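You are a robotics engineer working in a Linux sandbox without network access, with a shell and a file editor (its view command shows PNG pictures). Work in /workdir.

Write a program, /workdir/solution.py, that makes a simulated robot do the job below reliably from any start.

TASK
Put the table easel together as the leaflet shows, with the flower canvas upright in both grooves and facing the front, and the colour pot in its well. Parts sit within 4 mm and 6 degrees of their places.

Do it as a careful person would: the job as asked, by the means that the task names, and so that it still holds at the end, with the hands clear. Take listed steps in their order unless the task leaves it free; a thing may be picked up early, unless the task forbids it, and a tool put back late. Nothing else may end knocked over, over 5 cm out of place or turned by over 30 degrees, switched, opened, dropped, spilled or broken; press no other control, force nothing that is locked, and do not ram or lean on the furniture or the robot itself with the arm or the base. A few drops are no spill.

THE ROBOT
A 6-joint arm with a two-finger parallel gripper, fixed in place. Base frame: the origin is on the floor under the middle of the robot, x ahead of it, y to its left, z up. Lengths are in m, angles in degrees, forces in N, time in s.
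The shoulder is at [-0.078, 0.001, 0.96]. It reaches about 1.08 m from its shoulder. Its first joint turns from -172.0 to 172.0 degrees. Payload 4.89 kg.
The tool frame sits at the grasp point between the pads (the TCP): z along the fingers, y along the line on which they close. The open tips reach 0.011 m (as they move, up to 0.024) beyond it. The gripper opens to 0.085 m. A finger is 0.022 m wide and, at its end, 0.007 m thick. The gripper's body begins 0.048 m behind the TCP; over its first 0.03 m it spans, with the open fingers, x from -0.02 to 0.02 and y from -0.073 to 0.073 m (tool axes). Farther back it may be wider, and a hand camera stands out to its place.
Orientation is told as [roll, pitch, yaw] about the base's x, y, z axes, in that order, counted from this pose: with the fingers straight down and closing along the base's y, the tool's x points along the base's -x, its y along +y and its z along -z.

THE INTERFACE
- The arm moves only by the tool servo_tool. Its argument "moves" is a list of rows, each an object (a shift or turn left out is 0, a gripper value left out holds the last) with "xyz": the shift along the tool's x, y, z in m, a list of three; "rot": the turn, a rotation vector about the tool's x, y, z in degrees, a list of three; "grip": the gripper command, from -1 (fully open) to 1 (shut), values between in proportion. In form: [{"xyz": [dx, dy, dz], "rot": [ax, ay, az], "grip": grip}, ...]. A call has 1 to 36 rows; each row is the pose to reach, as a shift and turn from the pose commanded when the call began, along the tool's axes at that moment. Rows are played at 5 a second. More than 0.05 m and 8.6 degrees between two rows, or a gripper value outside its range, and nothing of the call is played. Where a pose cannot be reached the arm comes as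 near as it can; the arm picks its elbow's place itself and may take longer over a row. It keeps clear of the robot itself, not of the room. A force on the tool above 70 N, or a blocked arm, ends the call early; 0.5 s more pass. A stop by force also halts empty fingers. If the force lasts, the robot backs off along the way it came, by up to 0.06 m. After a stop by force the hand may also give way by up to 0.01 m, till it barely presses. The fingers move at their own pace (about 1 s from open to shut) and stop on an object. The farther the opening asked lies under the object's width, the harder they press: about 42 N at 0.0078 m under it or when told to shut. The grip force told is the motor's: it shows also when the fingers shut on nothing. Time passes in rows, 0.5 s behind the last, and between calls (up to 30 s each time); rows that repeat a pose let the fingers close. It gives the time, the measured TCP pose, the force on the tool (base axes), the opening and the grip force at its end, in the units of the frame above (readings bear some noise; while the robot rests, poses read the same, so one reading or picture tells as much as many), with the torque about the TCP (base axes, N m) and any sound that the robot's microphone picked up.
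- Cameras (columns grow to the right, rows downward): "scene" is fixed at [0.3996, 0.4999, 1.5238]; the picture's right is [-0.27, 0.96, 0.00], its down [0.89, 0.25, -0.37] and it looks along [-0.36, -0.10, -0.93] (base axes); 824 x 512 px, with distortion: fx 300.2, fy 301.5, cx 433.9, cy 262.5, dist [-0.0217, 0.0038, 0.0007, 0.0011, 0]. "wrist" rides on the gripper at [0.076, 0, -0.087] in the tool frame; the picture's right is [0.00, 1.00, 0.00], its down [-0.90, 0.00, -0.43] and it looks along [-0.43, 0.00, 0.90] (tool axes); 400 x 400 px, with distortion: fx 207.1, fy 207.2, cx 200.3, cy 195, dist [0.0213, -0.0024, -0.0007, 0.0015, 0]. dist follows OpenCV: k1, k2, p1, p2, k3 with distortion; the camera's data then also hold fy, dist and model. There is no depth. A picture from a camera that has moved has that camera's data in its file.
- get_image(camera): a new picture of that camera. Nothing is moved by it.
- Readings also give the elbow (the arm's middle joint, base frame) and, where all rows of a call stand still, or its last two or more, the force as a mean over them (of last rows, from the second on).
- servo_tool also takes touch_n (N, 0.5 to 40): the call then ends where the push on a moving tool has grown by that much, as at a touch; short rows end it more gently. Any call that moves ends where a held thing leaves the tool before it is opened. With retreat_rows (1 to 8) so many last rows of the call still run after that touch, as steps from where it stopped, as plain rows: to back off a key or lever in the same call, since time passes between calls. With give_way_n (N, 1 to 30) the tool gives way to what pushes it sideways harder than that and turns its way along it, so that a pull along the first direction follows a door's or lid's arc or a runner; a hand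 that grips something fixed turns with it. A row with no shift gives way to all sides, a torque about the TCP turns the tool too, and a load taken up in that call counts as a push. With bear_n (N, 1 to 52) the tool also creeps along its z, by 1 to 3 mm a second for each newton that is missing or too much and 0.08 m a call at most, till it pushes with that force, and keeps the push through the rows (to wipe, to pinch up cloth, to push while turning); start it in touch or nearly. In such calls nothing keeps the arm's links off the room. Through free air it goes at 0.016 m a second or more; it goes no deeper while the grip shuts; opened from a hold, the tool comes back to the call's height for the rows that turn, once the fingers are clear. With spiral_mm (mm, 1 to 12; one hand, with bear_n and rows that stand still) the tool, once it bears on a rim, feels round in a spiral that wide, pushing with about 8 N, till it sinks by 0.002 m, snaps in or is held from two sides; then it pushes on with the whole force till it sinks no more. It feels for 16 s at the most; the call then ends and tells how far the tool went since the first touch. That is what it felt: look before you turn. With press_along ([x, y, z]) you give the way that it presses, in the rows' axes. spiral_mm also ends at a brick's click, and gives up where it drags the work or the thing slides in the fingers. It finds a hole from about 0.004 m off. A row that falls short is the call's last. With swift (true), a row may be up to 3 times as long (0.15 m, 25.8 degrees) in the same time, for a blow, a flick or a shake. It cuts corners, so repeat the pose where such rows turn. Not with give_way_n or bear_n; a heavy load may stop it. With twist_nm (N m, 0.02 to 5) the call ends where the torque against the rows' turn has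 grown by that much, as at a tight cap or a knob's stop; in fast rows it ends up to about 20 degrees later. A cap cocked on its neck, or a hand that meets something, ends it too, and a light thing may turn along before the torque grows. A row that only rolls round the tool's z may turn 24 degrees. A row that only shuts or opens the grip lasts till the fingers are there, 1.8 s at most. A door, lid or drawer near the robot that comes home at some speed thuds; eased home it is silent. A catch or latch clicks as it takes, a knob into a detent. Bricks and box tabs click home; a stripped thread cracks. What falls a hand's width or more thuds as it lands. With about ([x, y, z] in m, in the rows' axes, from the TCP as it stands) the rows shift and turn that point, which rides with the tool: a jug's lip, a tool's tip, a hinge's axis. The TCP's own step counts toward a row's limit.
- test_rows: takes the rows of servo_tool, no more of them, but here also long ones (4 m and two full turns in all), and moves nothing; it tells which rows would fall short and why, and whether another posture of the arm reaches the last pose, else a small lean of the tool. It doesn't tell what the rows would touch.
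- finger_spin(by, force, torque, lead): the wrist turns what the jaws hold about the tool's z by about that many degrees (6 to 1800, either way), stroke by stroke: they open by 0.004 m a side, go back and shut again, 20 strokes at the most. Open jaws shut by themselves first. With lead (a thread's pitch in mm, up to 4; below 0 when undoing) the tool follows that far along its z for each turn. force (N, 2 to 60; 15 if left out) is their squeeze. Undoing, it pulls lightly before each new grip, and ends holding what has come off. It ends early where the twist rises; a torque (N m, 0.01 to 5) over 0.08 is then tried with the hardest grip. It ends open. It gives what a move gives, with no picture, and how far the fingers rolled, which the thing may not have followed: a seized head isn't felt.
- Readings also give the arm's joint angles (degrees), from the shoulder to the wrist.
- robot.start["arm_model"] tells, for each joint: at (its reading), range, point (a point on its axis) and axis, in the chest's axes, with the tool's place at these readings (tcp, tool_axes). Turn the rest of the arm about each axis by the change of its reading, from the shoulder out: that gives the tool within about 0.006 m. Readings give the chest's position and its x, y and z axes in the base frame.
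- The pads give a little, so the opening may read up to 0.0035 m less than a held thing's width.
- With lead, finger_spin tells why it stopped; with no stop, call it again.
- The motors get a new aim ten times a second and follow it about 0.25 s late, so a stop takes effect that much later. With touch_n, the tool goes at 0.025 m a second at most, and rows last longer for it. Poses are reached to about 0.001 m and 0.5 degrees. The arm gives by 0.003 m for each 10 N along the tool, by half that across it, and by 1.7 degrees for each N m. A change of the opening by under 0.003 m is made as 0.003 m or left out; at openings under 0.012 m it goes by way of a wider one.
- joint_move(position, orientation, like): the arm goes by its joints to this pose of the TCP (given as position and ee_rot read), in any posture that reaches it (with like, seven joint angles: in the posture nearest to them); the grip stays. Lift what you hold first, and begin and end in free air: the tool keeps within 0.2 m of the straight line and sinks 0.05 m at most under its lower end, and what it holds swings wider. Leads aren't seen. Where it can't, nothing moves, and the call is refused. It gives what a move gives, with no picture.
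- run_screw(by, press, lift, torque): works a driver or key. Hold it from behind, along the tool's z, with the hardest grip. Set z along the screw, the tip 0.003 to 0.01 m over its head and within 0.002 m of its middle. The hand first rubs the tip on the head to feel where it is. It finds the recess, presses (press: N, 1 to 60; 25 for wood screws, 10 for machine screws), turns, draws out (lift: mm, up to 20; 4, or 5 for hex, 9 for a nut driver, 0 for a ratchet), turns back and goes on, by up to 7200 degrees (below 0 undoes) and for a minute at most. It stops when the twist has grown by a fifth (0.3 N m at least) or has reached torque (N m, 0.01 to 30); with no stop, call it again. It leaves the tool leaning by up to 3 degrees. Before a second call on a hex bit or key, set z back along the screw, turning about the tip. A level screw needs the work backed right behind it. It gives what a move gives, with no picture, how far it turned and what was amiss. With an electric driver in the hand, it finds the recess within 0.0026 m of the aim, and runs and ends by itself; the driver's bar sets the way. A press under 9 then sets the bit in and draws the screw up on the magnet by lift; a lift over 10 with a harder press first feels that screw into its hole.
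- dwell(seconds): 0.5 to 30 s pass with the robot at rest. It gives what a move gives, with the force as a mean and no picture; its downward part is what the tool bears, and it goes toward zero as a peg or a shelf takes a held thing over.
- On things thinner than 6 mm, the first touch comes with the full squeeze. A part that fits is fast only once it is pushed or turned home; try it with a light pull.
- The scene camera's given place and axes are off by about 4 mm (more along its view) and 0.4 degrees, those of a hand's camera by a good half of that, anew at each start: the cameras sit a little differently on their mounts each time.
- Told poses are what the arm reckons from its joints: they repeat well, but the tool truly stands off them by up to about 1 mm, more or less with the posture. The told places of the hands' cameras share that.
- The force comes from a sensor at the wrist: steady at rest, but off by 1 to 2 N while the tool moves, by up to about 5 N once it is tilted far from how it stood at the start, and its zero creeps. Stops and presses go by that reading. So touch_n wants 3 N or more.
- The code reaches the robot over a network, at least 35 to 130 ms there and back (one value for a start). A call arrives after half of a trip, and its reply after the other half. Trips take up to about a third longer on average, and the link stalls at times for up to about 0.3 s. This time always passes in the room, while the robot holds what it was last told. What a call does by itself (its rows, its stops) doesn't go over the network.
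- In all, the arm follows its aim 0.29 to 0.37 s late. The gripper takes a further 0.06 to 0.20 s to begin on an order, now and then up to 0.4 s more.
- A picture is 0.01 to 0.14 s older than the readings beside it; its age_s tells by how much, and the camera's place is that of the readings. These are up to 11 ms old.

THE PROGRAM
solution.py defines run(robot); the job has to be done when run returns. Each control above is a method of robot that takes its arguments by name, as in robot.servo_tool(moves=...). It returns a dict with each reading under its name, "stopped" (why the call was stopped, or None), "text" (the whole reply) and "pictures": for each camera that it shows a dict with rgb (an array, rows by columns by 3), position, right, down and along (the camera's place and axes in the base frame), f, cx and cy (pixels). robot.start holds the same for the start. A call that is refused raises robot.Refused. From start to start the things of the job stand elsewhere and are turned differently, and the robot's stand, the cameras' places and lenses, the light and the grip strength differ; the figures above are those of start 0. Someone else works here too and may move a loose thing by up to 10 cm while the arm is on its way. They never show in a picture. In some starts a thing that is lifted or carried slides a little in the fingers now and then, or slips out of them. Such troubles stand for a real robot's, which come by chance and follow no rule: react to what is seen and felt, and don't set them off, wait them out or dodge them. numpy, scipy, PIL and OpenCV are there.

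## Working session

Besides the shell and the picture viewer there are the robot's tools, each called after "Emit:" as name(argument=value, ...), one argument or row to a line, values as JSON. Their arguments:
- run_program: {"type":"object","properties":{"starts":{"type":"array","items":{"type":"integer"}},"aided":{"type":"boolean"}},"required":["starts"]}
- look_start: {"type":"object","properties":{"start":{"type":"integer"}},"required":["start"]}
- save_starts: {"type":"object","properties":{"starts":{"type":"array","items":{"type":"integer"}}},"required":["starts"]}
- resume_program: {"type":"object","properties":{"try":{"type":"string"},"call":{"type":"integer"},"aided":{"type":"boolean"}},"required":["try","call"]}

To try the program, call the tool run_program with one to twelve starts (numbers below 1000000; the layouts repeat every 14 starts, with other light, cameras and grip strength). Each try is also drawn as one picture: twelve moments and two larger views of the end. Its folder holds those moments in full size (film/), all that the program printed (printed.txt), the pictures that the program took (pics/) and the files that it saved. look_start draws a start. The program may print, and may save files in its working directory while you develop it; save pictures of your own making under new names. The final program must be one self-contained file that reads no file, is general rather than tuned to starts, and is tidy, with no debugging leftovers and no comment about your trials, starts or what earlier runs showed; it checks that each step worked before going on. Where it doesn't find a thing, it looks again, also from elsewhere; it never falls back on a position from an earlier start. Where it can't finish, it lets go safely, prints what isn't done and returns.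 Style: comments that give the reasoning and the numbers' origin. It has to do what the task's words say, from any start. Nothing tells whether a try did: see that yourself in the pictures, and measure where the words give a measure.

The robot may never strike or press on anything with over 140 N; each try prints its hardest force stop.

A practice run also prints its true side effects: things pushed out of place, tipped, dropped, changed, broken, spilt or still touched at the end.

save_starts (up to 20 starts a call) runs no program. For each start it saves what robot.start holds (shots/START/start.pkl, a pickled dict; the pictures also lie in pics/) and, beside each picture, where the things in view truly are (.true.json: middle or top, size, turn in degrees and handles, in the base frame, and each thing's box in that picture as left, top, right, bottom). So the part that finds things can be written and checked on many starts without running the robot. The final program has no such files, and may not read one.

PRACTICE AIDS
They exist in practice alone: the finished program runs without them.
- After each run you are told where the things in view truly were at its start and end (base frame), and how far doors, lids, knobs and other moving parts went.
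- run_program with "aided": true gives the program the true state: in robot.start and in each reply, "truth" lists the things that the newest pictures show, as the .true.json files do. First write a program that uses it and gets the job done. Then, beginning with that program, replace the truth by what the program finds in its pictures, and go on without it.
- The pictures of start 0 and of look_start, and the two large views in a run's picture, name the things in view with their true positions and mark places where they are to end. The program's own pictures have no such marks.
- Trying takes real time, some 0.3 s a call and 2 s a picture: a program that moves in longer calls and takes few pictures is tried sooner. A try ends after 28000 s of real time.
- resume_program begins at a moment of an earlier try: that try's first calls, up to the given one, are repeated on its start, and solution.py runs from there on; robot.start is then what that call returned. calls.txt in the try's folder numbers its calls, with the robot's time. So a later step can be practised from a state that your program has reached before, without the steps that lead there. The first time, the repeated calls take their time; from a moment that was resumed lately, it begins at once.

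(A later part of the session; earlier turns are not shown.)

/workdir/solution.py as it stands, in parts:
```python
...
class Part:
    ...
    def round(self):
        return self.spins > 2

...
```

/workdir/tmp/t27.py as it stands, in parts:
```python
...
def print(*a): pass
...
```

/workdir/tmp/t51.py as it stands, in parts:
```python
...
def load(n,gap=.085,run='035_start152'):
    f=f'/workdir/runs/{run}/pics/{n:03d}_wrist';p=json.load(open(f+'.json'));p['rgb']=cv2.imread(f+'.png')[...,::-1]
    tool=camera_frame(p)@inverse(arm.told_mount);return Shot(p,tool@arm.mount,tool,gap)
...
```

View /workdir/tmp/a.png

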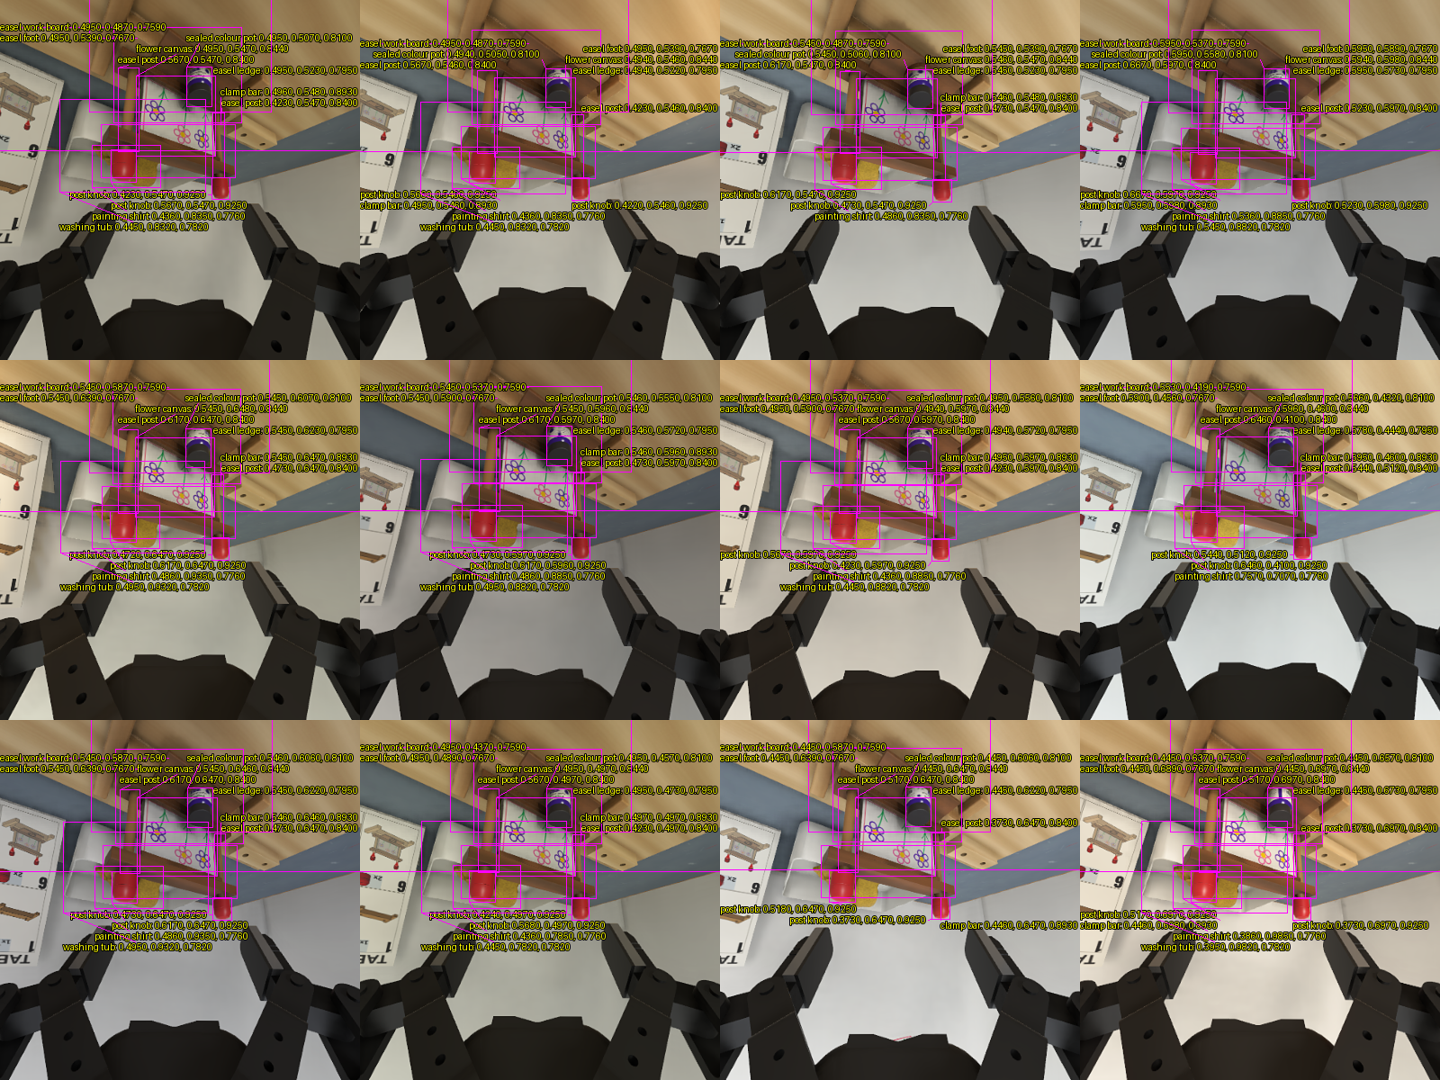

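```bash
cd /workdir && cat tmp/pics.py; ls runs/057_start199/pics | grep png | tr '\n' ' '; python3 - <<'EOF'
import json,glob,os
for f in sorted(glob.glob('/workdir/runs/057_start199/pics/*.json')):
    d=json.load(open(f))
    print(os.path.basename(f), [round(x,3) for x in d.get('position',[])], {k:d[k] for k in d if k in('clock','time','call')})
EOF
grep -n "def creep" -A28 solution.py
```

```text
# usage: pics.py run:n,n,n ...
import sys,cv2,pickle,numpy as np
t=[]
for a in sys.argv[1:]:
    r,ns=a.split(':');L=[l for l in pickle.load(open(f'/workdir/runs/{r}/log.pkl','rb')) if l[0]=='get_image']
    for n in ns.split(','):
        im=list(L[int(n)-1][2]['pictures'].values())[-1]['rgb'][...,::-1].astype(np.uint8);im=cv2.resize(im,(im.shape[1]*400//im.shape[0],400))[:,:400].copy()
        cv2.putText(im,f'{r[4:]} {n}',(4,16),0,.5,(0,255,255),1);t.append(im)
while len(t)%4: t.append(t[0]*0)
cv2.imwrite('/workdir/tmp/a.png',np.vstack([np.hstack(t[i:i+4]) for i in range(0,len(t),4)]))
000_scene.png 000_wrist.png 001_scene.png 002_wrist.png 004_wrist.png 007_wrist.png 009_wrist.png 012_wrist.png 014_wrist.png 017_wrist.png 019_wrist.png 023_wrist.png 026_wrist.png 029_wrist.png 031_wrist.png 035_wrist.png 039_wrist.png 041_wrist.png 044_wrist.png 046_wrist.png 057_wrist.png 060_wrist.png 062_wrist.png 065_wrist.png 068_wrist.png 072_wrist.png 075_wrist.png 077_wrist.png 079_wrist.png 090_wrist.png 092_wrist.png 095_wrist.png 097_wrist.png 101_wrist.png 104_wrist.png 107_wrist.png 109_wrist.png 112_wrist.png 121_wrist.png 124_wrist.png 126_wrist.png 129_wrist.png 132_wrist.png 136_wrist.png 138_wrist.png 140_wrist.png 142_wrist.png 150_wrist.png 153_wrist.png 155_wrist.png 157_wrist.png 161_wrist.png 164_wrist.png 166_wrist.png 173_wrist.png 175_wrist.png 177_wrist.png 180_wrist.png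 182_wrist.png 184_wrist.png 186_wrist.png 189_wrist.png 191_wrist.png 193_wrist.png 195_wrist.png 198_wrist.png 200_wrist.png 204_wrist.png 207_wrist.png 209_wrist.png 211_wrist.png 214_wrist.png 223_wrist.png 225_wrist.png 227_wrist.png 229_wrist.png 232_wrist.png 236_wrist.png 238_wrist.png 240_wrist.png 242_wrist.png 257_wrist.png 259_wrist.png 262_wrist.png 264_wrist.png 267_wrist.png 270_wrist.png 272_wrist.png 274_wrist.png 276_wrist.png 291_wrist.png 294_wrist.png 296_wrist.png 298_wrist.png 301_wrist.png 304_wrist.png 306_wrist.png 308_wrist.png 310_wrist.png 318_wrist.png 320_wrist.png 000_scene.json [0.4, -0.499, 1.525] {}
000_wrist.json [-0.073, 0.514, 1.183] {}
001_scene.json [0.4, -0.499, 1.525] {}
002_wrist.json [-0.073, 0.514, 1.183] {}
004_wrist.json [0.177, 0.599, 1.158] {}
007_wrist.json [0.447, 0.585, 1.159] {}
009_wrist.json [0.681, 0.47, 1.12] {}
012_wrist.json [0.446, 0.657, 0.949] {}
014_wrist.json [0.353, 0.696, 0.959] {}
017_wrist.json [0.447, 0.77, 1.104] {}
019_wrist.json [0.447, 0.69, 0.952] {}
023_wrist.json [0.493, 0.696, 0.978] {}
026_wrist.json [0.447, 0.524, 0.965] {}
029_wrist.json [0.156, 0.655, 1.063] {}
031_wrist.json [0.311, 0.614, 1.063] {}
035_wrist.json [0.218, 0.661, 1.046] {}
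039_wrist.json [0.218, 0.661, 0.991] {}
041_wrist.json [0.219, 0.661, 0.991] {}
044_wrist.json [0.219, 0.66, 1.036] {}
046_wrist.json [0.465, 0.643, 1.045] {}
057_wrist.json [0.321, 0.516, 0.996] {}
060_wrist.json [0.574, 0.515, 0.995] {}
062_wrist.json [0.093, 0.646, 1.064] {}
065_wrist.json [0.25, 0.62, 1.064] {}
068_wrist.json [0.167, 0.653, 1.046] {}
072_wrist.json [0.168, 0.654, 0.991] {}
075_wrist.json [0.168, 0.653, 0.991] {}
077_wrist.json [0.168, 0.653, 1.037] {}
079_wrist.json [0.338, 0.63, 1.047] {}
090_wrist.json [0.32, 0.515, 0.994] {}
092_wrist.json [0.573, 0.515, 0.995] {}
095_wrist.json [0.079, 0.465, 1.004] {}
097_wrist.json [0.244, 0.428, 1.004] {}
101_wrist.json [0.259, 0.531, 0.906] {}
104_wrist.json [0.259, 0.532, 0.848] {}
107_wrist.json [0.259, 0.532, 0.85] {}
109_wrist.json [0.259, 0.532, 0.874] {}
112_wrist.json [0.375, 0.672, 1.052] {}
121_wrist.json [0.32, 0.516, 0.994] {}
124_wrist.json [0.573, 0.516, 0.994] {}
126_wrist.json [0.568, 0.684, 1.017] {}
129_wrist.json [0.684, 0.583, 1.018] {}
132_wrist.json [0.686, 0.735, 0.988] {}
136_wrist.json [0.686, 0.75, 0.935] {}
138_wrist.json [0.686, 0.749, 0.936] {}
140_wrist.json [0.686, 0.749, 0.961] {}
142_wrist.json [0.398, 0.698, 1.011] {}
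150_wrist.json [0.321, 0.515, 0.995] {}
153_wrist.json [0.574, 0.517, 0.995] {}
155_wrist.json [0.63, 0.583, 0.998] {}
157_wrist.json [0.736, 0.457, 0.998] {}
161_wrist.json [0.721, 0.498, 0.916] {}
164_wrist.json [0.721, 0.498, 0.862] {}
166_wrist.json [0.721, 0.498, 0.862] {}
173_wrist.json [0.177, 0.561, 1.156] {}
175_wrist.json [0.447, 0.561, 1.156] {}
177_wrist.json [0.688, 0.459, 1.116] {}
180_wrist.json [0.644, 0.646, 0.998] {}
182_wrist.json [0.627, 0.582, 0.998] {}
184_wrist.json [0.735, 0.456, 0.997] {}
186_wrist.json [0.8, 0.462, 0.998] {}
189_wrist.json [0.322, 0.514, 0.996] {}
191_wrist.json [0.575, 0.517, 0.994] {}
193_wrist.json [0.644, 0.647, 0.998] {}
195_wrist.json [0.628, 0.582, 0.999] {}
198_wrist.json [0.735, 0.456, 0.999] {}
200_wrist.json [0.801, 0.461, 0.998] {}
204_wrist.json [0.777, 0.636, 0.917] {}
207_wrist.json [0.777, 0.636, 0.861] {}
209_wrist.json [0.777, 0.636, 0.861] {}
211_wrist.json [0.777, 0.636, 0.887] {}
214_wrist.json [0.394, 0.697, 1.056] {}
223_wrist.json [0.322, 0.514, 0.995] {}
225_wrist.json [0.574, 0.517, 0.995] {}
227_wrist.json [0.069, 0.693, 0.934] {}
229_wrist.json [0.188, 0.682, 0.935] {}
232_wrist.json [0.173, 0.693, 0.916] {}
236_wrist.json [0.173, 0.694, 0.861] {}
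238_wrist.json [0.172, 0.694, 0.861] {}
240_wrist.json [0.172, 0.693, 0.886] {}
242_wrist.json [0.445, 0.714, 1.057] {}
257_wrist.json [0.322, 0.515, 0.995] {}
259_wrist.json [0.574, 0.517, 0.995] {}
262_wrist.json [0.178, 0.601, 0.934] {}
264_wrist.json [0.292, 0.567, 0.934] {}
267_wrist.json [0.217, 0.587, 0.916] {}
270_wrist.json [0.217, 0.586, 0.861] {}
272_wrist.json [0.217, 0.586, 0.861] {}
274_wrist.json [0.217, 0.586, 0.886] {}
276_wrist.json [0.337, 0.632, 1.056] {}
291_wrist.json [0.322, 0.515, 0.995] {}
294_wrist.json [0.574, 0.517, 0.995] {}
296_wrist.json [0.374, 0.524, 0.947] {}
298_wrist.json [0.474, 0.451, 0.947] {}
301_wrist.json [0.414, 0.494, 0.933] {}
304_wrist.json [0.413, 0.494, 0.877] {}
306_wrist.json [0.413, 0.494, 0.877] {}
308_wrist.json [0.413, 0.494, 0.902] {}
310_wrist.json [0.447, 0.581, 0.944] {}
318_wrist.json [0.322, 0.514, 0.994] {}
320_wrist.json [0.574, 0.518, 0.994] {}
724:    def creep(self, target, touch, step=4 * MM):
725-        """A slow straight move that ends at a touch of that many newtons."""
726-        return self.play(between(self.aim, target, step, 1.5), touch_n=touch)
727-
728-    def grip(self, opening):
729-        self._servo([{"grip": float(np.clip(1 - 2 * opening / FULL_OPENING, -1, 1))}])
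730-
731-    def shoot(self):
732-        picture = self.robot.get_image(camera="wrist")["pictures"]["wrist"]
733-        # The camera's axes are told more finely than the tool's angles.
734-        tool = frame(self.tool[:3, 3], (camera_frame(picture) @ inverse(self.told_mount))[:3, :3])
735-        return Shot(picture, tool @ self.mount, tool, self.gap)
736-
737-    def scene(self):
738-        picture = self.robot.get_image(camera="scene")["pictures"]["scene"]
739-        return Shot(picture, camera_frame(picture))
740-
741-
742-# ----------------------------------------------------------------------------
743-# The loose parts: how each is held and where it goes
744-# ----------------------------------------------------------------------------
745-
746-# By how much the fingers may open beyond a part's width, the best first.
747-SPARE_TO_TAKE = (26 * MM, 12 * MM)
748-SPARE_TO_PUT = (14 * MM, 8 * MM)
749-SPARE_IN_CORNER = (12 * MM, 8 * MM)
750-LEANS = range(-45, 46, 15)
751-
752-# tool: the tool's pose in the part's frame; graze: how much deeper the tips go, though they may then touch the floor;
```

```bash
cd /workdir && python3 - <<'EOF'
import cv2,numpy as np
t=[]
for n in ['157','161','164','166','177','182','184','204']:
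    im=cv2.imread(f'runs/057_start199/pics/{n}_wrist.png'); cv2.putText(im,n,(4,16),0,.6,(0,255,255),2); t.append(im)
cv2.imwrite('tmp/a.png',np.vstack([np.hstack(t[:4]),np.hstack(t[4:])]))
EOF
sed -n 132,144p runs/057_start199/calls.txt
```

```text
132 309.3 s servo_tool
133 312.9 s servo_tool
134 313.1 s get_image
135 314.7 s servo_tool
136 314.8 s get_image
137 317.1 s servo_tool
138 318.1 s servo_tool
139 319.1 s servo_tool
140 323.5 s servo_tool
141 325.6 s servo_tool
142 325.9 s get_image
143 328.1 s servo_tool
144 328.2 s get_image
```

View /workdir/tmp/a.png

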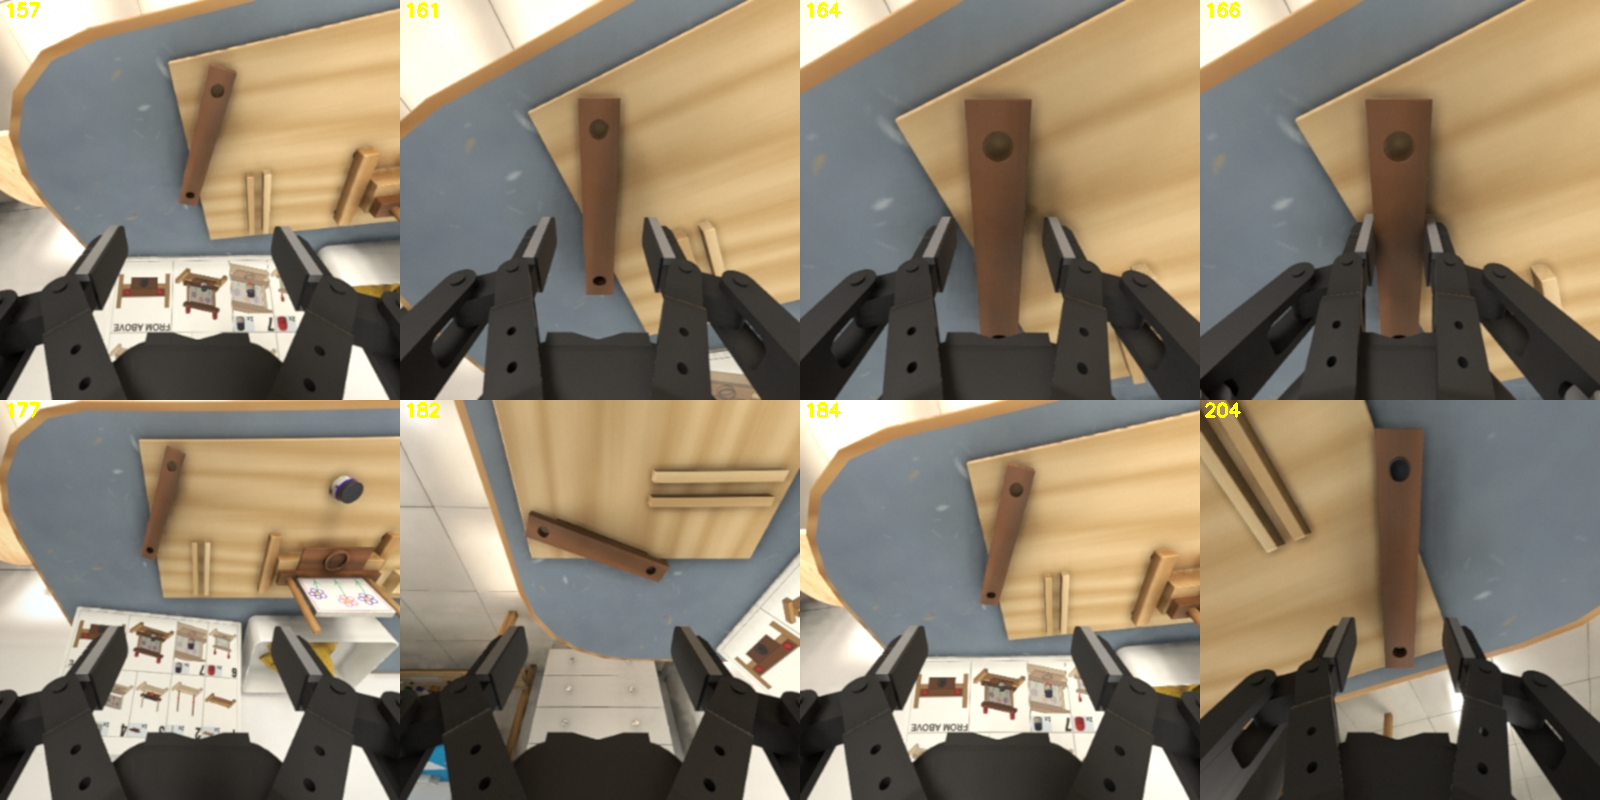

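```bash
cd /workdir && python3 - <<'EOF'
import cv2,numpy as np,json,glob,os
rows=[]
for s in (188,194,197):
    fs=sorted(glob.glob(f'runs/057_start{s}/pics/*_wrist.json'))
    P=[(f,json.load(open(f))['position']) for f in fs]
    high=[(f,p) for f,p in P if p[2]>1.09 and p[0]>0.6]
    print(s,[(os.path.basename(f)[:3],np.round(p,2).tolist()) for f,p in high])
    t=[]
    for f,p in (high[0],high[-1]):
        im=cv2.imread(f.replace('.json','.png')); cv2.putText(im,f'{s} {os.path.basename(f)[:3]}',(4,16),0,.6,(0,255,255),2); t.append(im)
    rows.append(np.vstack(t))
cv2.imwrite('tmp/a.png',np.hstack(rows))
EOF
```

```text
188 [('009', [0.72, 0.38, 1.16])]
194 [('009', [0.72, 0.35, 1.12])]
197 [('009', [0.73, 0.38, 1.16])]
```

View /workdir/tmp/a.png

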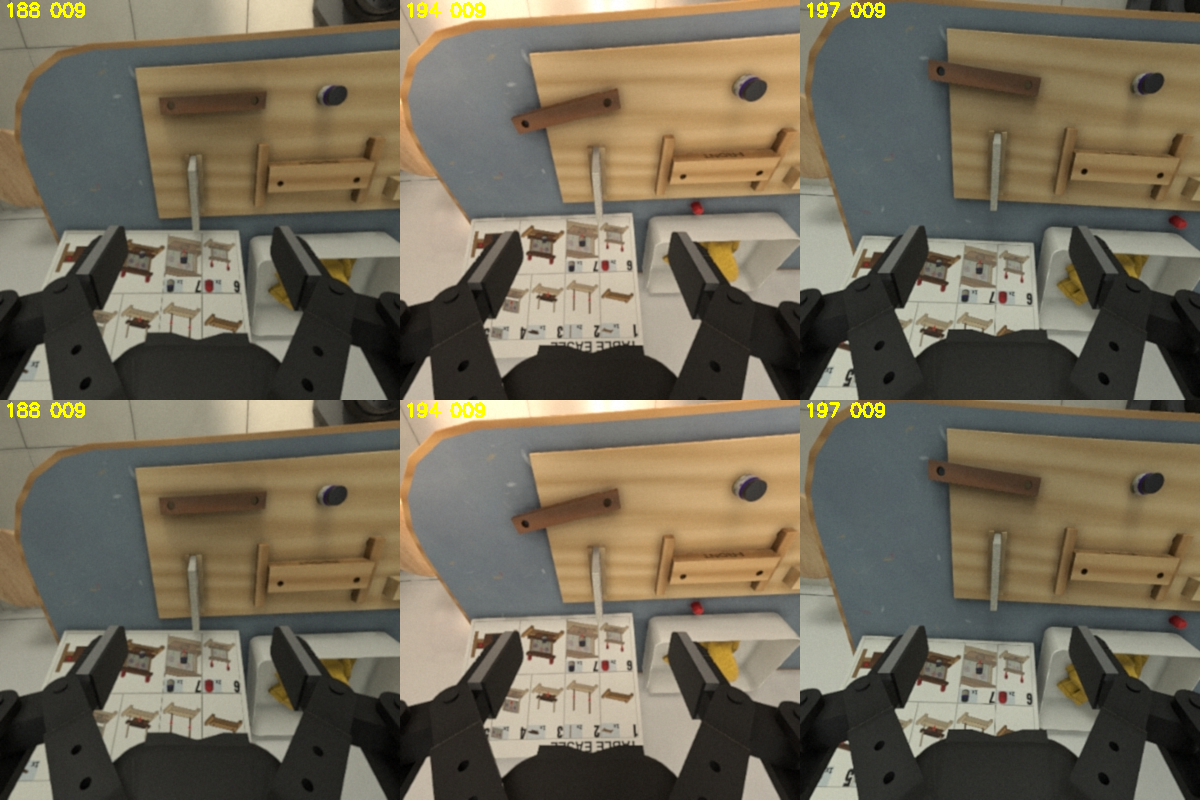

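Emit:
run_program(
  starts=[260,261,262,263,264,265,266,267,268,269,270,271],
)

```text
start 260: the program ran to its end; ended at 744 s after 291 calls; force stops 0; side effects: none; picture: runs/058_start260/film.png
truly, at the start (base frame, m): easel post middle [0.355, 0.577, 0.834], turned 0.0 degrees; post knob middle [0.182, 0.561, 0.754], turned 11.0 degrees; easel post middle [0.285, 0.577, 0.834], turned 0.0 degrees; post knob middle [0.468, 0.664, 0.752], turned -178.0 degrees; easel ledge middle [0.373, 0.368, 0.759], turned -159.0 degrees; flower canvas middle [0.785, 0.552, 0.794], turned -90.0 degrees; clamp bar middle [0.848, 0.417, 0.759], turned 28.0 degrees; sealed colour pot middle [0.527, 0.404, 0.769], turned 36.0 degrees; easel work board middle [0.545, 0.487, 0.759], turned 0.0 degrees; easel foot middle [0.545, 0.539, 0.767], turned 0.0 degrees
truly, at the end (base frame, m): easel post middle [0.617, 0.547, 0.84], turned 0.0 degrees; post knob middle [0.617, 0.547, 0.925], turned 26.0 degrees; easel post middle [0.473, 0.547, 0.84], turned 0.0 degrees; post knob middle [0.473, 0.547, 0.925], turned 163.0 degrees; easel ledge middle [0.546, 0.522, 0.795], turned 0.0 degrees; flower canvas middle [0.545, 0.546, 0.844], turned 0.0 degrees; clamp bar middle [0.546, 0.547, 0.893], turned 0.0 degrees; sealed colour pot middle [0.546, 0.505, 0.81], turned 97.0 degrees; easel foot middle [0.545, 0.539, 0.767], turned 0.0 degrees; easel work board middle [0.545, 0.487, 0.759], turned 0.0 degrees; painting shirt middle [0.486, 0.835, 0.776], its own corners (two of the hem, then the upper outer ends) [[0.49, 0.756, 0.745], [0.482, 0.828, 0.745], [0.584, 0.884, 0.745], [0.409, 0.78, 0.745]], the middle of its top edge [0.509, 0.919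, 0.749], 21% lying open; washing tub middle [0.495, 0.832, 0.782], turned 0.0 degrees
Trouble: the fingers met something on their way to the clamp bar.
The easel is together.

start 261: the program ran to its end; ended at 703 s after 299 calls; force stops 0; side effects: none; picture: runs/058_start261/film.png
truly, at the start (base frame, m): easel post middle [0.405, 0.627, 0.834], turned 0.0 degrees; post knob middle [0.267, 0.521, 0.763], turned -18.0 degrees; easel post middle [0.335, 0.627, 0.834], turned 0.0 degrees; post knob middle [0.486, 0.708, 0.752], turned 7.0 degrees; easel ledge middle [0.395, 0.443, 0.759], turned 0.0 degrees; flower canvas middle [0.835, 0.602, 0.794], turned -90.0 degrees; clamp bar middle [0.795, 0.447, 0.759], turned 0.0 degrees; sealed colour pot middle [0.595, 0.447, 0.769], turned 0.0 degrees
truly, at the end (base frame, m): easel post middle [0.667, 0.597, 0.84], turned -14.0 degrees; post knob middle [0.667, 0.596, 0.925], turned -34.0 degrees; easel post middle [0.523, 0.597, 0.84], turned -15.0 degrees; post knob middle [0.522, 0.597, 0.925], turned 107.0 degrees; easel ledge middle [0.595, 0.572, 0.795], turned 0.0 degrees; flower canvas middle [0.595, 0.596, 0.844], turned 0.0 degrees; clamp bar middle [0.595, 0.597, 0.893], turned 0.0 degrees; sealed colour pot middle [0.595, 0.555, 0.81], turned 60.0 degrees; easel foot middle [0.595, 0.59, 0.767], turned 0.0 degrees; easel work board middle [0.595, 0.537, 0.759], turned 0.0 degrees; painting shirt middle [0.536, 0.885, 0.776], its own corners (two of the hem, then the upper outer ends) [[0.54, 0.806, 0.745], [0.532, 0.878, 0.745], [0.634, 0.934, 0.745], [0.459, 0.83, 0.745]], the middle of its top edge [0.559, 0.969, 0.749], 21% lying open; washing tub middle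 [0.545, 0.882, 0.782], turned 0.0 degrees
truly, parts that move: white kit box right side turns from 90 (shut) to 0 (open) degrees: 0 at the start, 0 to 0 on the way, 0 at the end; white kit box right front ear turns from 90 (shut) to 0 (open) degrees: -0 at the start, -0 to -0 on the way, -0 at the end; white kit box right back ear turns from 90 (shut) to 0 (open) degrees: 0 at the start, 0 to 0 on the way, 0 at the end; white kit box right lid wing turns from 90 (shut) to 0 (open) degrees: 0 at the start, 0 to 0 on the way, 0 at the end; white kit box back wall turns from 90 (shut) to 0 (open) degrees: -0 at the start, -0 to -0 on the way, -0 at the end
Trouble: the ledge is no longer where it was.
The easel is together.

start 262: the program ran to its end; ended at 593 s after 265 calls; force stops 0; side effects: none; picture: runs/058_start262/film.png
truly, at the start (base frame, m): easel post middle [0.355, 0.677, 0.834], turned 0.0 degrees; post knob middle [0.166, 0.644, 0.754], turned -109.0 degrees; easel post middle [0.285, 0.677, 0.834], turned 0.0 degrees; post knob middle [0.347, 0.575, 0.763], turned -155.0 degrees; easel ledge middle [0.345, 0.493, 0.759], turned 0.0 degrees; flower canvas middle [0.785, 0.652, 0.794], turned -90.0 degrees; clamp bar middle [0.841, 0.495, 0.759], turned 21.0 degrees; sealed colour pot middle [0.532, 0.503, 0.769], turned -77.0 degrees
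truly, at the end (base frame, m): easel post middle [0.617, 0.647, 0.84], turned -14.0 degrees; post knob middle [0.473, 0.647, 0.925], turned -153.0 degrees; easel post middle [0.473, 0.647, 0.84], turned 2.0 degrees; post knob middle [0.617, 0.647, 0.925], turned 160.0 degrees; easel ledge middle [0.545, 0.623, 0.795], turned 0.0 degrees; flower canvas middle [0.544, 0.646, 0.844], turned 0.0 degrees; clamp bar middle [0.545, 0.646, 0.893], turned 0.0 degrees; sealed colour pot middle [0.544, 0.606, 0.81], turned -17.0 degrees; easel foot middle [0.545, 0.639, 0.767], turned 0.0 degrees; easel work board middle [0.545, 0.587, 0.759], turned 0.0 degrees; painting shirt middle [0.486, 0.935, 0.776], its own corners (two of the hem, then the upper outer ends) [[0.49, 0.856, 0.745], [0.482, 0.928, 0.745], [0.584, 0.984, 0.745], [0.409, 0.88, 0.745]], the middle of its top edge [0.509, 1.019, 0.749], 21% lying open
truly, parts that move: white kit box right front ear turns from 90 (shut) to 0 (open) degrees: -0 at the start, -0 to -0 on the way, -0 at the end; white kit box right side turns from 90 (shut) to 0 (open) degrees: 0 at the start, 0 to 0 on the way, 0 at the end; white kit box right back ear turns from 90 (shut) to 0 (open) degrees: 0 at the start, 0 to 0 on the way, 0 at the end; white kit box right lid wing turns from 90 (shut) to 0 (open) degrees: 0 at the start, 0 to 0 on the way, 0 at the end; white kit box inner wall turns from 90 (shut) to 0 (open) degrees: -0 at the start, -0 to -0 on the way, -0 at the end
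The easel is together.

start 263: the program ran to its end; ended at 823 s after 329 calls; force stops 0; side effects: none; picture: runs/058_start263/film.png
truly, at the start (base frame, m): easel post middle [0.355, 0.627, 0.834], turned 0.0 degrees; post knob middle [0.263, 0.673, 0.763], turned 171.0 degrees; easel post middle [0.285, 0.627, 0.834], turned 0.0 degrees; post knob middle [0.318, 0.582, 0.763], turned -80.0 degrees; easel ledge middle [0.345, 0.443, 0.759], turned 0.0 degrees; flower canvas middle [0.785, 0.602, 0.794], turned -90.0 degrees; clamp bar middle [0.836, 0.449, 0.759], turned -32.0 degrees; sealed colour pot middle [0.555, 0.449, 0.769], turned 74.0 degrees
truly, at the end (base frame, m): easel post middle [0.617, 0.597, 0.84], turned -13.0 degrees; post knob middle [0.473, 0.597, 0.925], turned 156.0 degrees; easel post middle [0.473, 0.597, 0.84], turned -9.0 degrees; post knob middle [0.617, 0.597, 0.925], turned -95.0 degrees; easel ledge middle [0.545, 0.574, 0.795], turned 0.0 degrees; flower canvas middle [0.544, 0.598, 0.844], turned 0.0 degrees; clamp bar middle [0.545, 0.598, 0.893], turned 0.0 degrees; sealed colour pot middle [0.545, 0.557, 0.81], turned 134.0 degrees; easel foot middle [0.545, 0.589, 0.767], turned 0.0 degrees; easel work board middle [0.545, 0.537, 0.759], turned 0.0 degrees; painting shirt middle [0.486, 0.885, 0.776], its own corners (two of the hem, then the upper outer ends) [[0.49, 0.806, 0.745], [0.482, 0.878, 0.745], [0.584, 0.934, 0.745], [0.409, 0.83, 0.745]], the middle of its top edge [0.509, 0.969, 0.749], 21% lying open
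Trouble: stopped in row 10: the held thing left the tool; the commanded pose is now the measured one.
Trouble: found no free way for the hand.
The easel is together.

start 264: the program ran to its end; ended at 581 s after 255 calls; force stops 0; side effects: none; picture: runs/058_start264/film.png
truly, at the start (base frame, m): easel post middle [0.305, 0.627, 0.834], turned 0.0 degrees; post knob middle [0.213, 0.59, 0.763], turned 92.0 degrees; easel post middle [0.235, 0.627, 0.834], turned 0.0 degrees; post knob middle [0.499, 0.718, 0.754], turned 75.0 degrees; easel ledge middle [0.302, 0.401, 0.759], turned 16.0 degrees; flower canvas middle [0.735, 0.602, 0.794], turned -90.0 degrees; clamp bar middle [0.782, 0.469, 0.759], turned 11.0 degrees; sealed colour pot middle [0.495, 0.447, 0.769], turned 0.0 degrees
truly, at the end (base frame, m): easel post middle [0.567, 0.597, 0.84], turned -32.0 degrees; post knob middle [0.568, 0.596, 0.925], turned 31.0 degrees; easel post middle [0.423, 0.597, 0.84], turned -13.0 degrees; post knob middle [0.423, 0.597, 0.925], turned 12.0 degrees; easel ledge middle [0.495, 0.572, 0.795], turned 0.0 degrees; flower canvas middle [0.494, 0.596, 0.844], turned 0.0 degrees; clamp bar middle [0.496, 0.596, 0.893], turned 0.0 degrees; sealed colour pot middle [0.495, 0.556, 0.81], turned 60.0 degrees; easel foot middle [0.495, 0.589, 0.767], turned 0.0 degrees; easel work board middle [0.495, 0.537, 0.759], turned 0.0 degrees; painting shirt middle [0.436, 0.885, 0.776], its own corners (two of the hem, then the upper outer ends) [[0.44, 0.806, 0.745], [0.432, 0.878, 0.745], [0.534, 0.934, 0.745], [0.359, 0.83, 0.745]], the middle of its top edge [0.459, 0.969, 0.749], 21% lying open; washing tub middle [0.445, 0.882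, 0.782], turned 0.0 degrees
truly, parts that move: white kit box right back ear turns from 90 (shut) to 0 (open) degrees: 0 at the start, 0 to 0 on the way, 0 at the end; white kit box right lid wing turns from 90 (shut) to 0 (open) degrees: 0 at the start, 0 to 0 on the way, 0 at the end; white kit box right side turns from 90 (shut) to 0 (open) degrees: 0 at the start, 0 to 0 on the way, 0 at the end; white kit box right front ear turns from 90 (shut) to 0 (open) degrees: -0 at the start, -0 to -0 on the way, -0 at the end; white kit box inner wall turns from 90 (shut) to 0 (open) degrees: -0 at the start, -0 to -0 on the way, -0 at the end; white kit box back wall turns from 90 (shut) to 0 (open) degrees: -0 at the start, -0 to -0 on the way, -0 at the end
Trouble: the left knob is no longer where it was.
The easel is together.

start 265: the program ran to its end; ended at 597 s after 274 calls; force stops 0; side effects: none; picture: runs/058_start265/film.png
truly, at the start (base frame, m): easel post middle [0.482, 0.617, 0.834], turned -45.0 degrees; post knob middle [0.313, 0.708, 0.754], turned -163.0 degrees; easel post middle [0.433, 0.666, 0.834], turned -45.0 degrees; post knob middle [0.578, 0.646, 0.754], turned -173.0 degrees; easel ledge middle [0.36, 0.464, 0.759], turned 124.0 degrees; flower canvas middle [0.769, 0.295, 0.794], turned -135.0 degrees; clamp bar middle [0.864, 0.27, 0.759], turned 53.0 degrees; sealed colour pot middle [0.489, 0.355, 0.769], turned -45.0 degrees
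truly, at the end (base frame, m): easel post middle [0.544, 0.512, 0.84], turned -68.0 degrees; post knob middle [0.645, 0.409, 0.925], turned 134.0 degrees; easel post middle [0.645, 0.409, 0.84], turned -79.0 degrees; post knob middle [0.544, 0.511, 0.925], turned 141.0 degrees; easel ledge middle [0.577, 0.444, 0.795], turned -45.0 degrees; flower canvas middle [0.594, 0.461, 0.844], turned -45.0 degrees; clamp bar middle [0.595, 0.46, 0.893], turned -45.0 degrees; sealed colour pot middle [0.566, 0.433, 0.81], turned -19.0 degrees; easel foot middle [0.59, 0.456, 0.767], turned -45.0 degrees; easel work board middle [0.553, 0.419, 0.759], turned -45.0 degrees
Trouble: the colour pot is no longer where it was.
The easel is together.

start 266: the program ran to its end; ended at 600 s after 258 calls; force stops 0; side effects: none; picture: runs/058_start266/film.png
truly, at the start (base frame, m): easel post middle [0.355, 0.677, 0.834], turned 0.0 degrees; post knob middle [0.231, 0.562, 0.763], turned 74.0 degrees; easel post middle [0.285, 0.677, 0.834], turned 0.0 degrees; post knob middle [0.338, 0.644, 0.763], turned -180.0 degrees; easel ledge middle [0.345, 0.493, 0.759], turned 0.0 degrees; flower canvas middle [0.785, 0.652, 0.794], turned -90.0 degrees; clamp bar middle [0.797, 0.495, 0.759], turned 163.0 degrees; sealed colour pot middle [0.545, 0.497, 0.769], turned 0.0 degrees
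truly, at the end (base frame, m): easel post middle [0.473, 0.647, 0.84], turned 0.0 degrees; post knob middle [0.618, 0.646, 0.925], turned -16.0 degrees; easel post middle [0.617, 0.647, 0.84], turned -12.0 degrees; post knob middle [0.473, 0.647, 0.925], turned 166.0 degrees; easel ledge middle [0.545, 0.622, 0.795], turned 0.0 degrees; flower canvas middle [0.544, 0.646, 0.844], turned -1.0 degrees; clamp bar middle [0.546, 0.646, 0.893], turned 180.0 degrees; sealed colour pot middle [0.544, 0.605, 0.81], turned 61.0 degrees; easel foot middle [0.545, 0.639, 0.767], turned 0.0 degrees; easel work board middle [0.545, 0.587, 0.759], turned 0.0 degrees; painting shirt middle [0.486, 0.935, 0.776], its own corners (two of the hem, then the upper outer ends) [[0.49, 0.856, 0.745], [0.482, 0.928, 0.745], [0.584, 0.984, 0.745], [0.409, 0.88, 0.745]], the middle of its top edge [0.509, 1.019, 0.749], 21% lying open; washing tub middle [0.495, 0.932, 0.782], turned 0.0 degrees
truly, parts that move: white kit box right side turns from 90 (shut) to 0 (open) degrees: 0 at the start, 0 to 0 on the way, 0 at the end; white kit box right back ear turns from 90 (shut) to 0 (open) degrees: 0 at the start, 0 to 0 on the way, 0 at the end; white kit box right lid wing turns from 90 (shut) to 0 (open) degrees: 0 at the start, 0 to 0 on the way, 0 at the end; white kit box front wall turns from 90 (shut) to 0 (open) degrees: -0 at the start, -0 to -0 on the way, -0 at the end
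The easel is together.

start 267: the program ran to its end; ended at 579 s after 254 calls; force stops 0; side effects: none; picture: runs/058_start267/film.png
truly, at the start (base frame, m): easel post middle [0.305, 0.527, 0.834], turned 0.0 degrees; post knob middle [0.122, 0.365, 0.754], turned 95.0 degrees; easel post middle [0.235, 0.527, 0.834], turned 0.0 degrees; post knob middle [0.313, 0.616, 0.754], turned 66.0 degrees; easel ledge middle [0.254, 0.349, 0.759], turned 108.0 degrees; flower canvas middle [0.735, 0.502, 0.794], turned -90.0 degrees; clamp bar middle [0.761, 0.353, 0.759], turned -5.0 degrees; sealed colour pot middle [0.495, 0.347, 0.769], turned 0.0 degrees; easel work board middle [0.495, 0.437, 0.759], turned 0.0 degrees; easel foot middle [0.495, 0.489, 0.767], turned 0.0 degrees
truly, at the end (base frame, m): easel post middle [0.567, 0.497, 0.84], turned -30.0 degrees; post knob middle [0.567, 0.496, 0.925], turned 64.0 degrees; easel post middle [0.423, 0.497, 0.84], turned -15.0 degrees; post knob middle [0.423, 0.497, 0.925], turned -54.0 degrees; easel ledge middle [0.495, 0.472, 0.795], turned 0.0 degrees; flower canvas middle [0.495, 0.497, 0.844], turned 0.0 degrees; clamp bar middle [0.496, 0.497, 0.893], turned 0.0 degrees; sealed colour pot middle [0.495, 0.456, 0.81], turned 60.0 degrees; easel foot middle [0.495, 0.489, 0.767], turned 0.0 degrees; easel work board middle [0.495, 0.437, 0.759], turned 0.0 degrees; painting shirt middle [0.436, 0.785, 0.776], its own corners (two of the hem, then the upper outer ends) [[0.44, 0.706, 0.745], [0.432, 0.778, 0.745], [0.534, 0.834, 0.745], [0.359, 0.73, 0.745]], the middle of its top edge [0.459, 0.869, 0.749], 21% lying open
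Trouble: the right knob is no longer where it was.
The easel is together.

start 268: the program ran to its end; ended at 651 s after 283 calls; force stops 0; side effects: none; picture: runs/058_start268/film.png
truly, at the start (base frame, m): easel post middle [0.255, 0.677, 0.834], turned 0.0 degrees; post knob middle [0.152, 0.73, 0.763], turned 147.0 degrees; easel post middle [0.185, 0.677, 0.834], turned 0.0 degrees; post knob middle [0.289, 0.76, 0.752], turned 174.0 degrees; easel ledge middle [0.245, 0.493, 0.759], turned 0.0 degrees; flower canvas middle [0.685, 0.652, 0.794], turned -90.0 degrees; sealed colour pot middle [0.425, 0.482, 0.769], turned -77.0 degrees; easel work board middle [0.445, 0.587, 0.759], turned 0.0 degrees; easel foot middle [0.445, 0.639, 0.767], turned 0.0 degrees
truly, at the end (base frame, m): easel post middle [0.517, 0.647, 0.84], turned -13.0 degrees; post knob middle [0.517, 0.646, 0.925], turned 132.0 degrees; easel post middle [0.374, 0.647, 0.84], turned -15.0 degrees; post knob middle [0.373, 0.646, 0.925], turned 79.0 degrees; easel ledge middle [0.445, 0.622, 0.795], turned 0.0 degrees; flower canvas middle [0.445, 0.646, 0.844], turned 0.0 degrees; clamp bar middle [0.445, 0.646, 0.893], turned -180.0 degrees; sealed colour pot middle [0.445, 0.606, 0.81], turned -32.0 degrees; easel foot middle [0.445, 0.639, 0.767], turned 0.0 degrees; easel work board middle [0.445, 0.587, 0.759], turned 0.0 degrees; painting shirt middle [0.386, 0.935, 0.776], its own corners (two of the hem, then the upper outer ends) [[0.39, 0.856, 0.745], [0.382, 0.928, 0.745], [0.484, 0.984, 0.745], [0.309, 0.88, 0.745]], the middle of its top edge [0.409, 1.019, 0.749], 21% lying open; washing tub middle [0.395, 0.932, 0.782], turned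 0.0 degrees
The easel is together.

start 269: the program ran to its end; ended at 732 s after 333 calls; force stops 0; side effects: none; picture: runs/058_start269/film.png
truly, at the start (base frame, m): easel post middle [0.255, 0.727, 0.834], turned 0.0 degrees; post knob middle [0.133, 0.759, 0.763], turned -151.0 degrees; easel post middle [0.185, 0.727, 0.834], turned 0.0 degrees; post knob middle [0.254, 0.652, 0.763], turned 119.0 degrees; easel ledge middle [0.183, 0.545, 0.759], turned 171.0 degrees; flower canvas middle [0.685, 0.702, 0.794], turned -90.0 degrees; clamp bar middle [0.757, 0.584, 0.759], turned -113.0 degrees; sealed colour pot middle [0.465, 0.548, 0.769], turned 171.0 degrees
truly, at the end (base frame, m): easel post middle [0.517, 0.697, 0.84], turned -12.0 degrees; post knob middle [0.518, 0.697, 0.925], turned 180.0 degrees; easel post middle [0.373, 0.697, 0.84], turned 1.0 degrees; post knob middle [0.373, 0.697, 0.925], turned 148.0 degrees; easel ledge middle [0.445, 0.672, 0.795], turned 0.0 degrees; flower canvas middle [0.447, 0.696, 0.844], turned 0.0 degrees; clamp bar middle [0.446, 0.696, 0.893], turned -180.0 degrees; sealed colour pot middle [0.446, 0.656, 0.81], turned -144.0 degrees; easel foot middle [0.445, 0.689, 0.767], turned 0.0 degrees; easel work board middle [0.445, 0.637, 0.759], turned 0.0 degrees; painting shirt middle [0.386, 0.985, 0.776], its own corners (two of the hem, then the upper outer ends) [[0.39, 0.906, 0.745], [0.382, 0.978, 0.745], [0.484, 1.034, 0.745], [0.309, 0.93, 0.745]], the middle of its top edge [0.409, 1.069, 0.749], 21% lying open; washing tub middle [0.395, 0.982, 0.782], turned 0.0 degrees
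truly, parts that move: white kit box right front ear turns from 90 (shut) to 0 (open) degrees: -0 at the start, -0 to -0 on the way, -0 at the end; white kit box right back ear turns from 90 (shut) to 0 (open) degrees: 0 at the start, 0 to 0 on the way, 0 at the end; white kit box inner wall turns from 90 (shut) to 0 (open) degrees: -0 at the start, -0 to -0 on the way, -0 at the end; white kit box front wall turns from 90 (shut) to 0 (open) degrees: -0 at the start, -0 to -0 on the way, -0 at the end; white kit box right side turns from 90 (shut) to 0 (open) degrees: 0 at the start, 0 to 0 on the way, 0 at the end
Trouble: stopped in row 5: the held thing left the tool; the commanded pose is now the measured one.
The easel is together.

start 270: the program ran to its end; ended at 531 s after 239 calls; force stops 0; side effects: none; picture: runs/058_start270/film.png
truly, at the start (base frame, m): easel post middle [0.355, 0.627, 0.834], turned 0.0 degrees; post knob middle [0.159, 0.649, 0.754], turned 74.0 degrees; easel post middle [0.285, 0.627, 0.834], turned 0.0 degrees; post knob middle [0.327, 0.521, 0.763], turned 151.0 degrees; easel ledge middle [0.345, 0.443, 0.759], turned 0.0 degrees; flower canvas middle [0.785, 0.602, 0.794], turned -90.0 degrees; clamp bar middle [0.798, 0.447, 0.759], turned -33.0 degrees; sealed colour pot middle [0.545, 0.447, 0.769], turned 0.0 degrees
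truly, at the end (base frame, m): easel post middle [0.473, 0.597, 0.84], turned 0.0 degrees; post knob middle [0.617, 0.597, 0.925], turned 59.0 degrees; easel post middle [0.617, 0.597, 0.84], turned -15.0 degrees; post knob middle [0.473, 0.597, 0.925], turned -180.0 degrees; easel ledge middle [0.545, 0.573, 0.795], turned 0.0 degrees; flower canvas middle [0.545, 0.597, 0.844], turned -1.0 degrees; clamp bar middle [0.545, 0.597, 0.893], turned 0.0 degrees; sealed colour pot middle [0.545, 0.556, 0.81], turned 61.0 degrees; easel foot middle [0.545, 0.589, 0.767], turned 0.0 degrees; easel work board middle [0.545, 0.537, 0.759], turned 0.0 degrees; painting shirt middle [0.486, 0.885, 0.776], its own corners (two of the hem, then the upper outer ends) [[0.49, 0.806, 0.745], [0.482, 0.878, 0.745], [0.584, 0.934, 0.745], [0.409, 0.83, 0.745]], the middle of its top edge [0.509, 0.969, 0.749], 21% lying open
truly, parts that move: white kit box right front ear turns from 90 (shut) to 0 (open) degrees: -0 at the start, -0 to -0 on the way, -0 at the end; white kit box right side turns from 90 (shut) to 0 (open) degrees: 0 at the start, 0 to 0 on the way, 0 at the end; white kit box right back ear turns from 90 (shut) to 0 (open) degrees: 0 at the start, 0 to 0 on the way, 0 at the end; white kit box right lid wing turns from 90 (shut) to 0 (open) degrees: 0 at the start, 0 to 0 on the way, 0 at the end; white kit box inner wall turns from 90 (shut) to 0 (open) degrees: -0 at the start, -0 to -0 on the way, -0 at the end
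The easel is together.

start 271: the program ran to its end; ended at 585 s after 252 calls; force stops 0; side effects: none; picture: runs/058_start271/film.png
truly, at the start (base frame, m): easel post middle [0.255, 0.577, 0.834], turned 0.0 degrees; post knob middle [0.068, 0.627, 0.754], turned 132.0 degrees; easel post middle [0.185, 0.577, 0.834], turned 0.0 degrees; post knob middle [0.295, 0.499, 0.763], turned 2.0 degrees; easel ledge middle [0.216, 0.39, 0.759], turned -153.0 degrees; flower canvas middle [0.685, 0.552, 0.794], turned -90.0 degrees; clamp bar middle [0.746, 0.393, 0.759], turned -45.0 degrees; sealed colour pot middle [0.445, 0.397, 0.769], turned 0.0 degrees; easel foot middle [0.445, 0.539, 0.767], turned 0.0 degrees; easel work board middle [0.445, 0.487, 0.759], turned 0.0 degrees; painting shirt middle [0.386, 0.835, 0.776], its own corners (two of the hem, then the upper outer ends) [[0.39, 0.756, 0.745], [0.382, 0.828, 0.745], [0.484, 0.884, 0.745], [0.309, 0.78, 0.745]], the middle of its top edge [0.409, 0.919, 0.749], 21% lying open; washing tub middle [0.395, 0.832, 0.782], turned 0.0 degrees
truly, at the end (base frame, m): easel post middle [0.517, 0.547, 0.84], turned -15.0 degrees; post knob middle [0.517, 0.547, 0.925], turned 117.0 degrees; easel post middle [0.373, 0.547, 0.84], turned 0.0 degrees; post knob middle [0.373, 0.546, 0.925], turned 21.0 degrees; easel ledge middle [0.445, 0.523, 0.795], turned 0.0 degrees; flower canvas middle [0.445, 0.547, 0.844], turned 0.0 degrees; clamp bar middle [0.446, 0.547, 0.893], turned 0.0 degrees; sealed colour pot middle [0.446, 0.506, 0.81], turned 62.0 degrees; easel foot middle [0.445, 0.539, 0.767], turned 0.0 degrees; easel work board middle [0.445, 0.487, 0.759],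 turned 0.0 degrees; painting shirt middle [0.386, 0.835, 0.776], its own corners (two of the hem, then the upper outer ends) [[0.39, 0.756, 0.745], [0.382, 0.828, 0.745], [0.484, 0.884, 0.745], [0.309, 0.78, 0.745]], the middle of its top edge [0.409, 0.919, 0.749], 21% lying open; easel leaflet middle [0.788, 0.774, 0.873], turned 1.0 degrees
truly, parts that move: white kit box right front ear turns from 90 (shut) to 0 (open) degrees: -0 at the start, -0 to -0 on the way, -0 at the end; white kit box right back ear turns from 90 (shut) to 0 (open) degrees: 0 at the start, 0 to 0 on the way, 0 at the end; white kit box right lid wing turns from 90 (shut) to 0 (open) degrees: 0 at the start, 0 to 0 on the way, 0 at the end; white kit box inner wall turns from 90 (shut) to 0 (open) degrees: -0 at the start, -0 to -0 on the way, -0 at the end; white kit box right side turns from 90 (shut) to 0 (open) degrees: 0 at the start, 0 to 0 on the way, 0 at the end
The easel is together.
```

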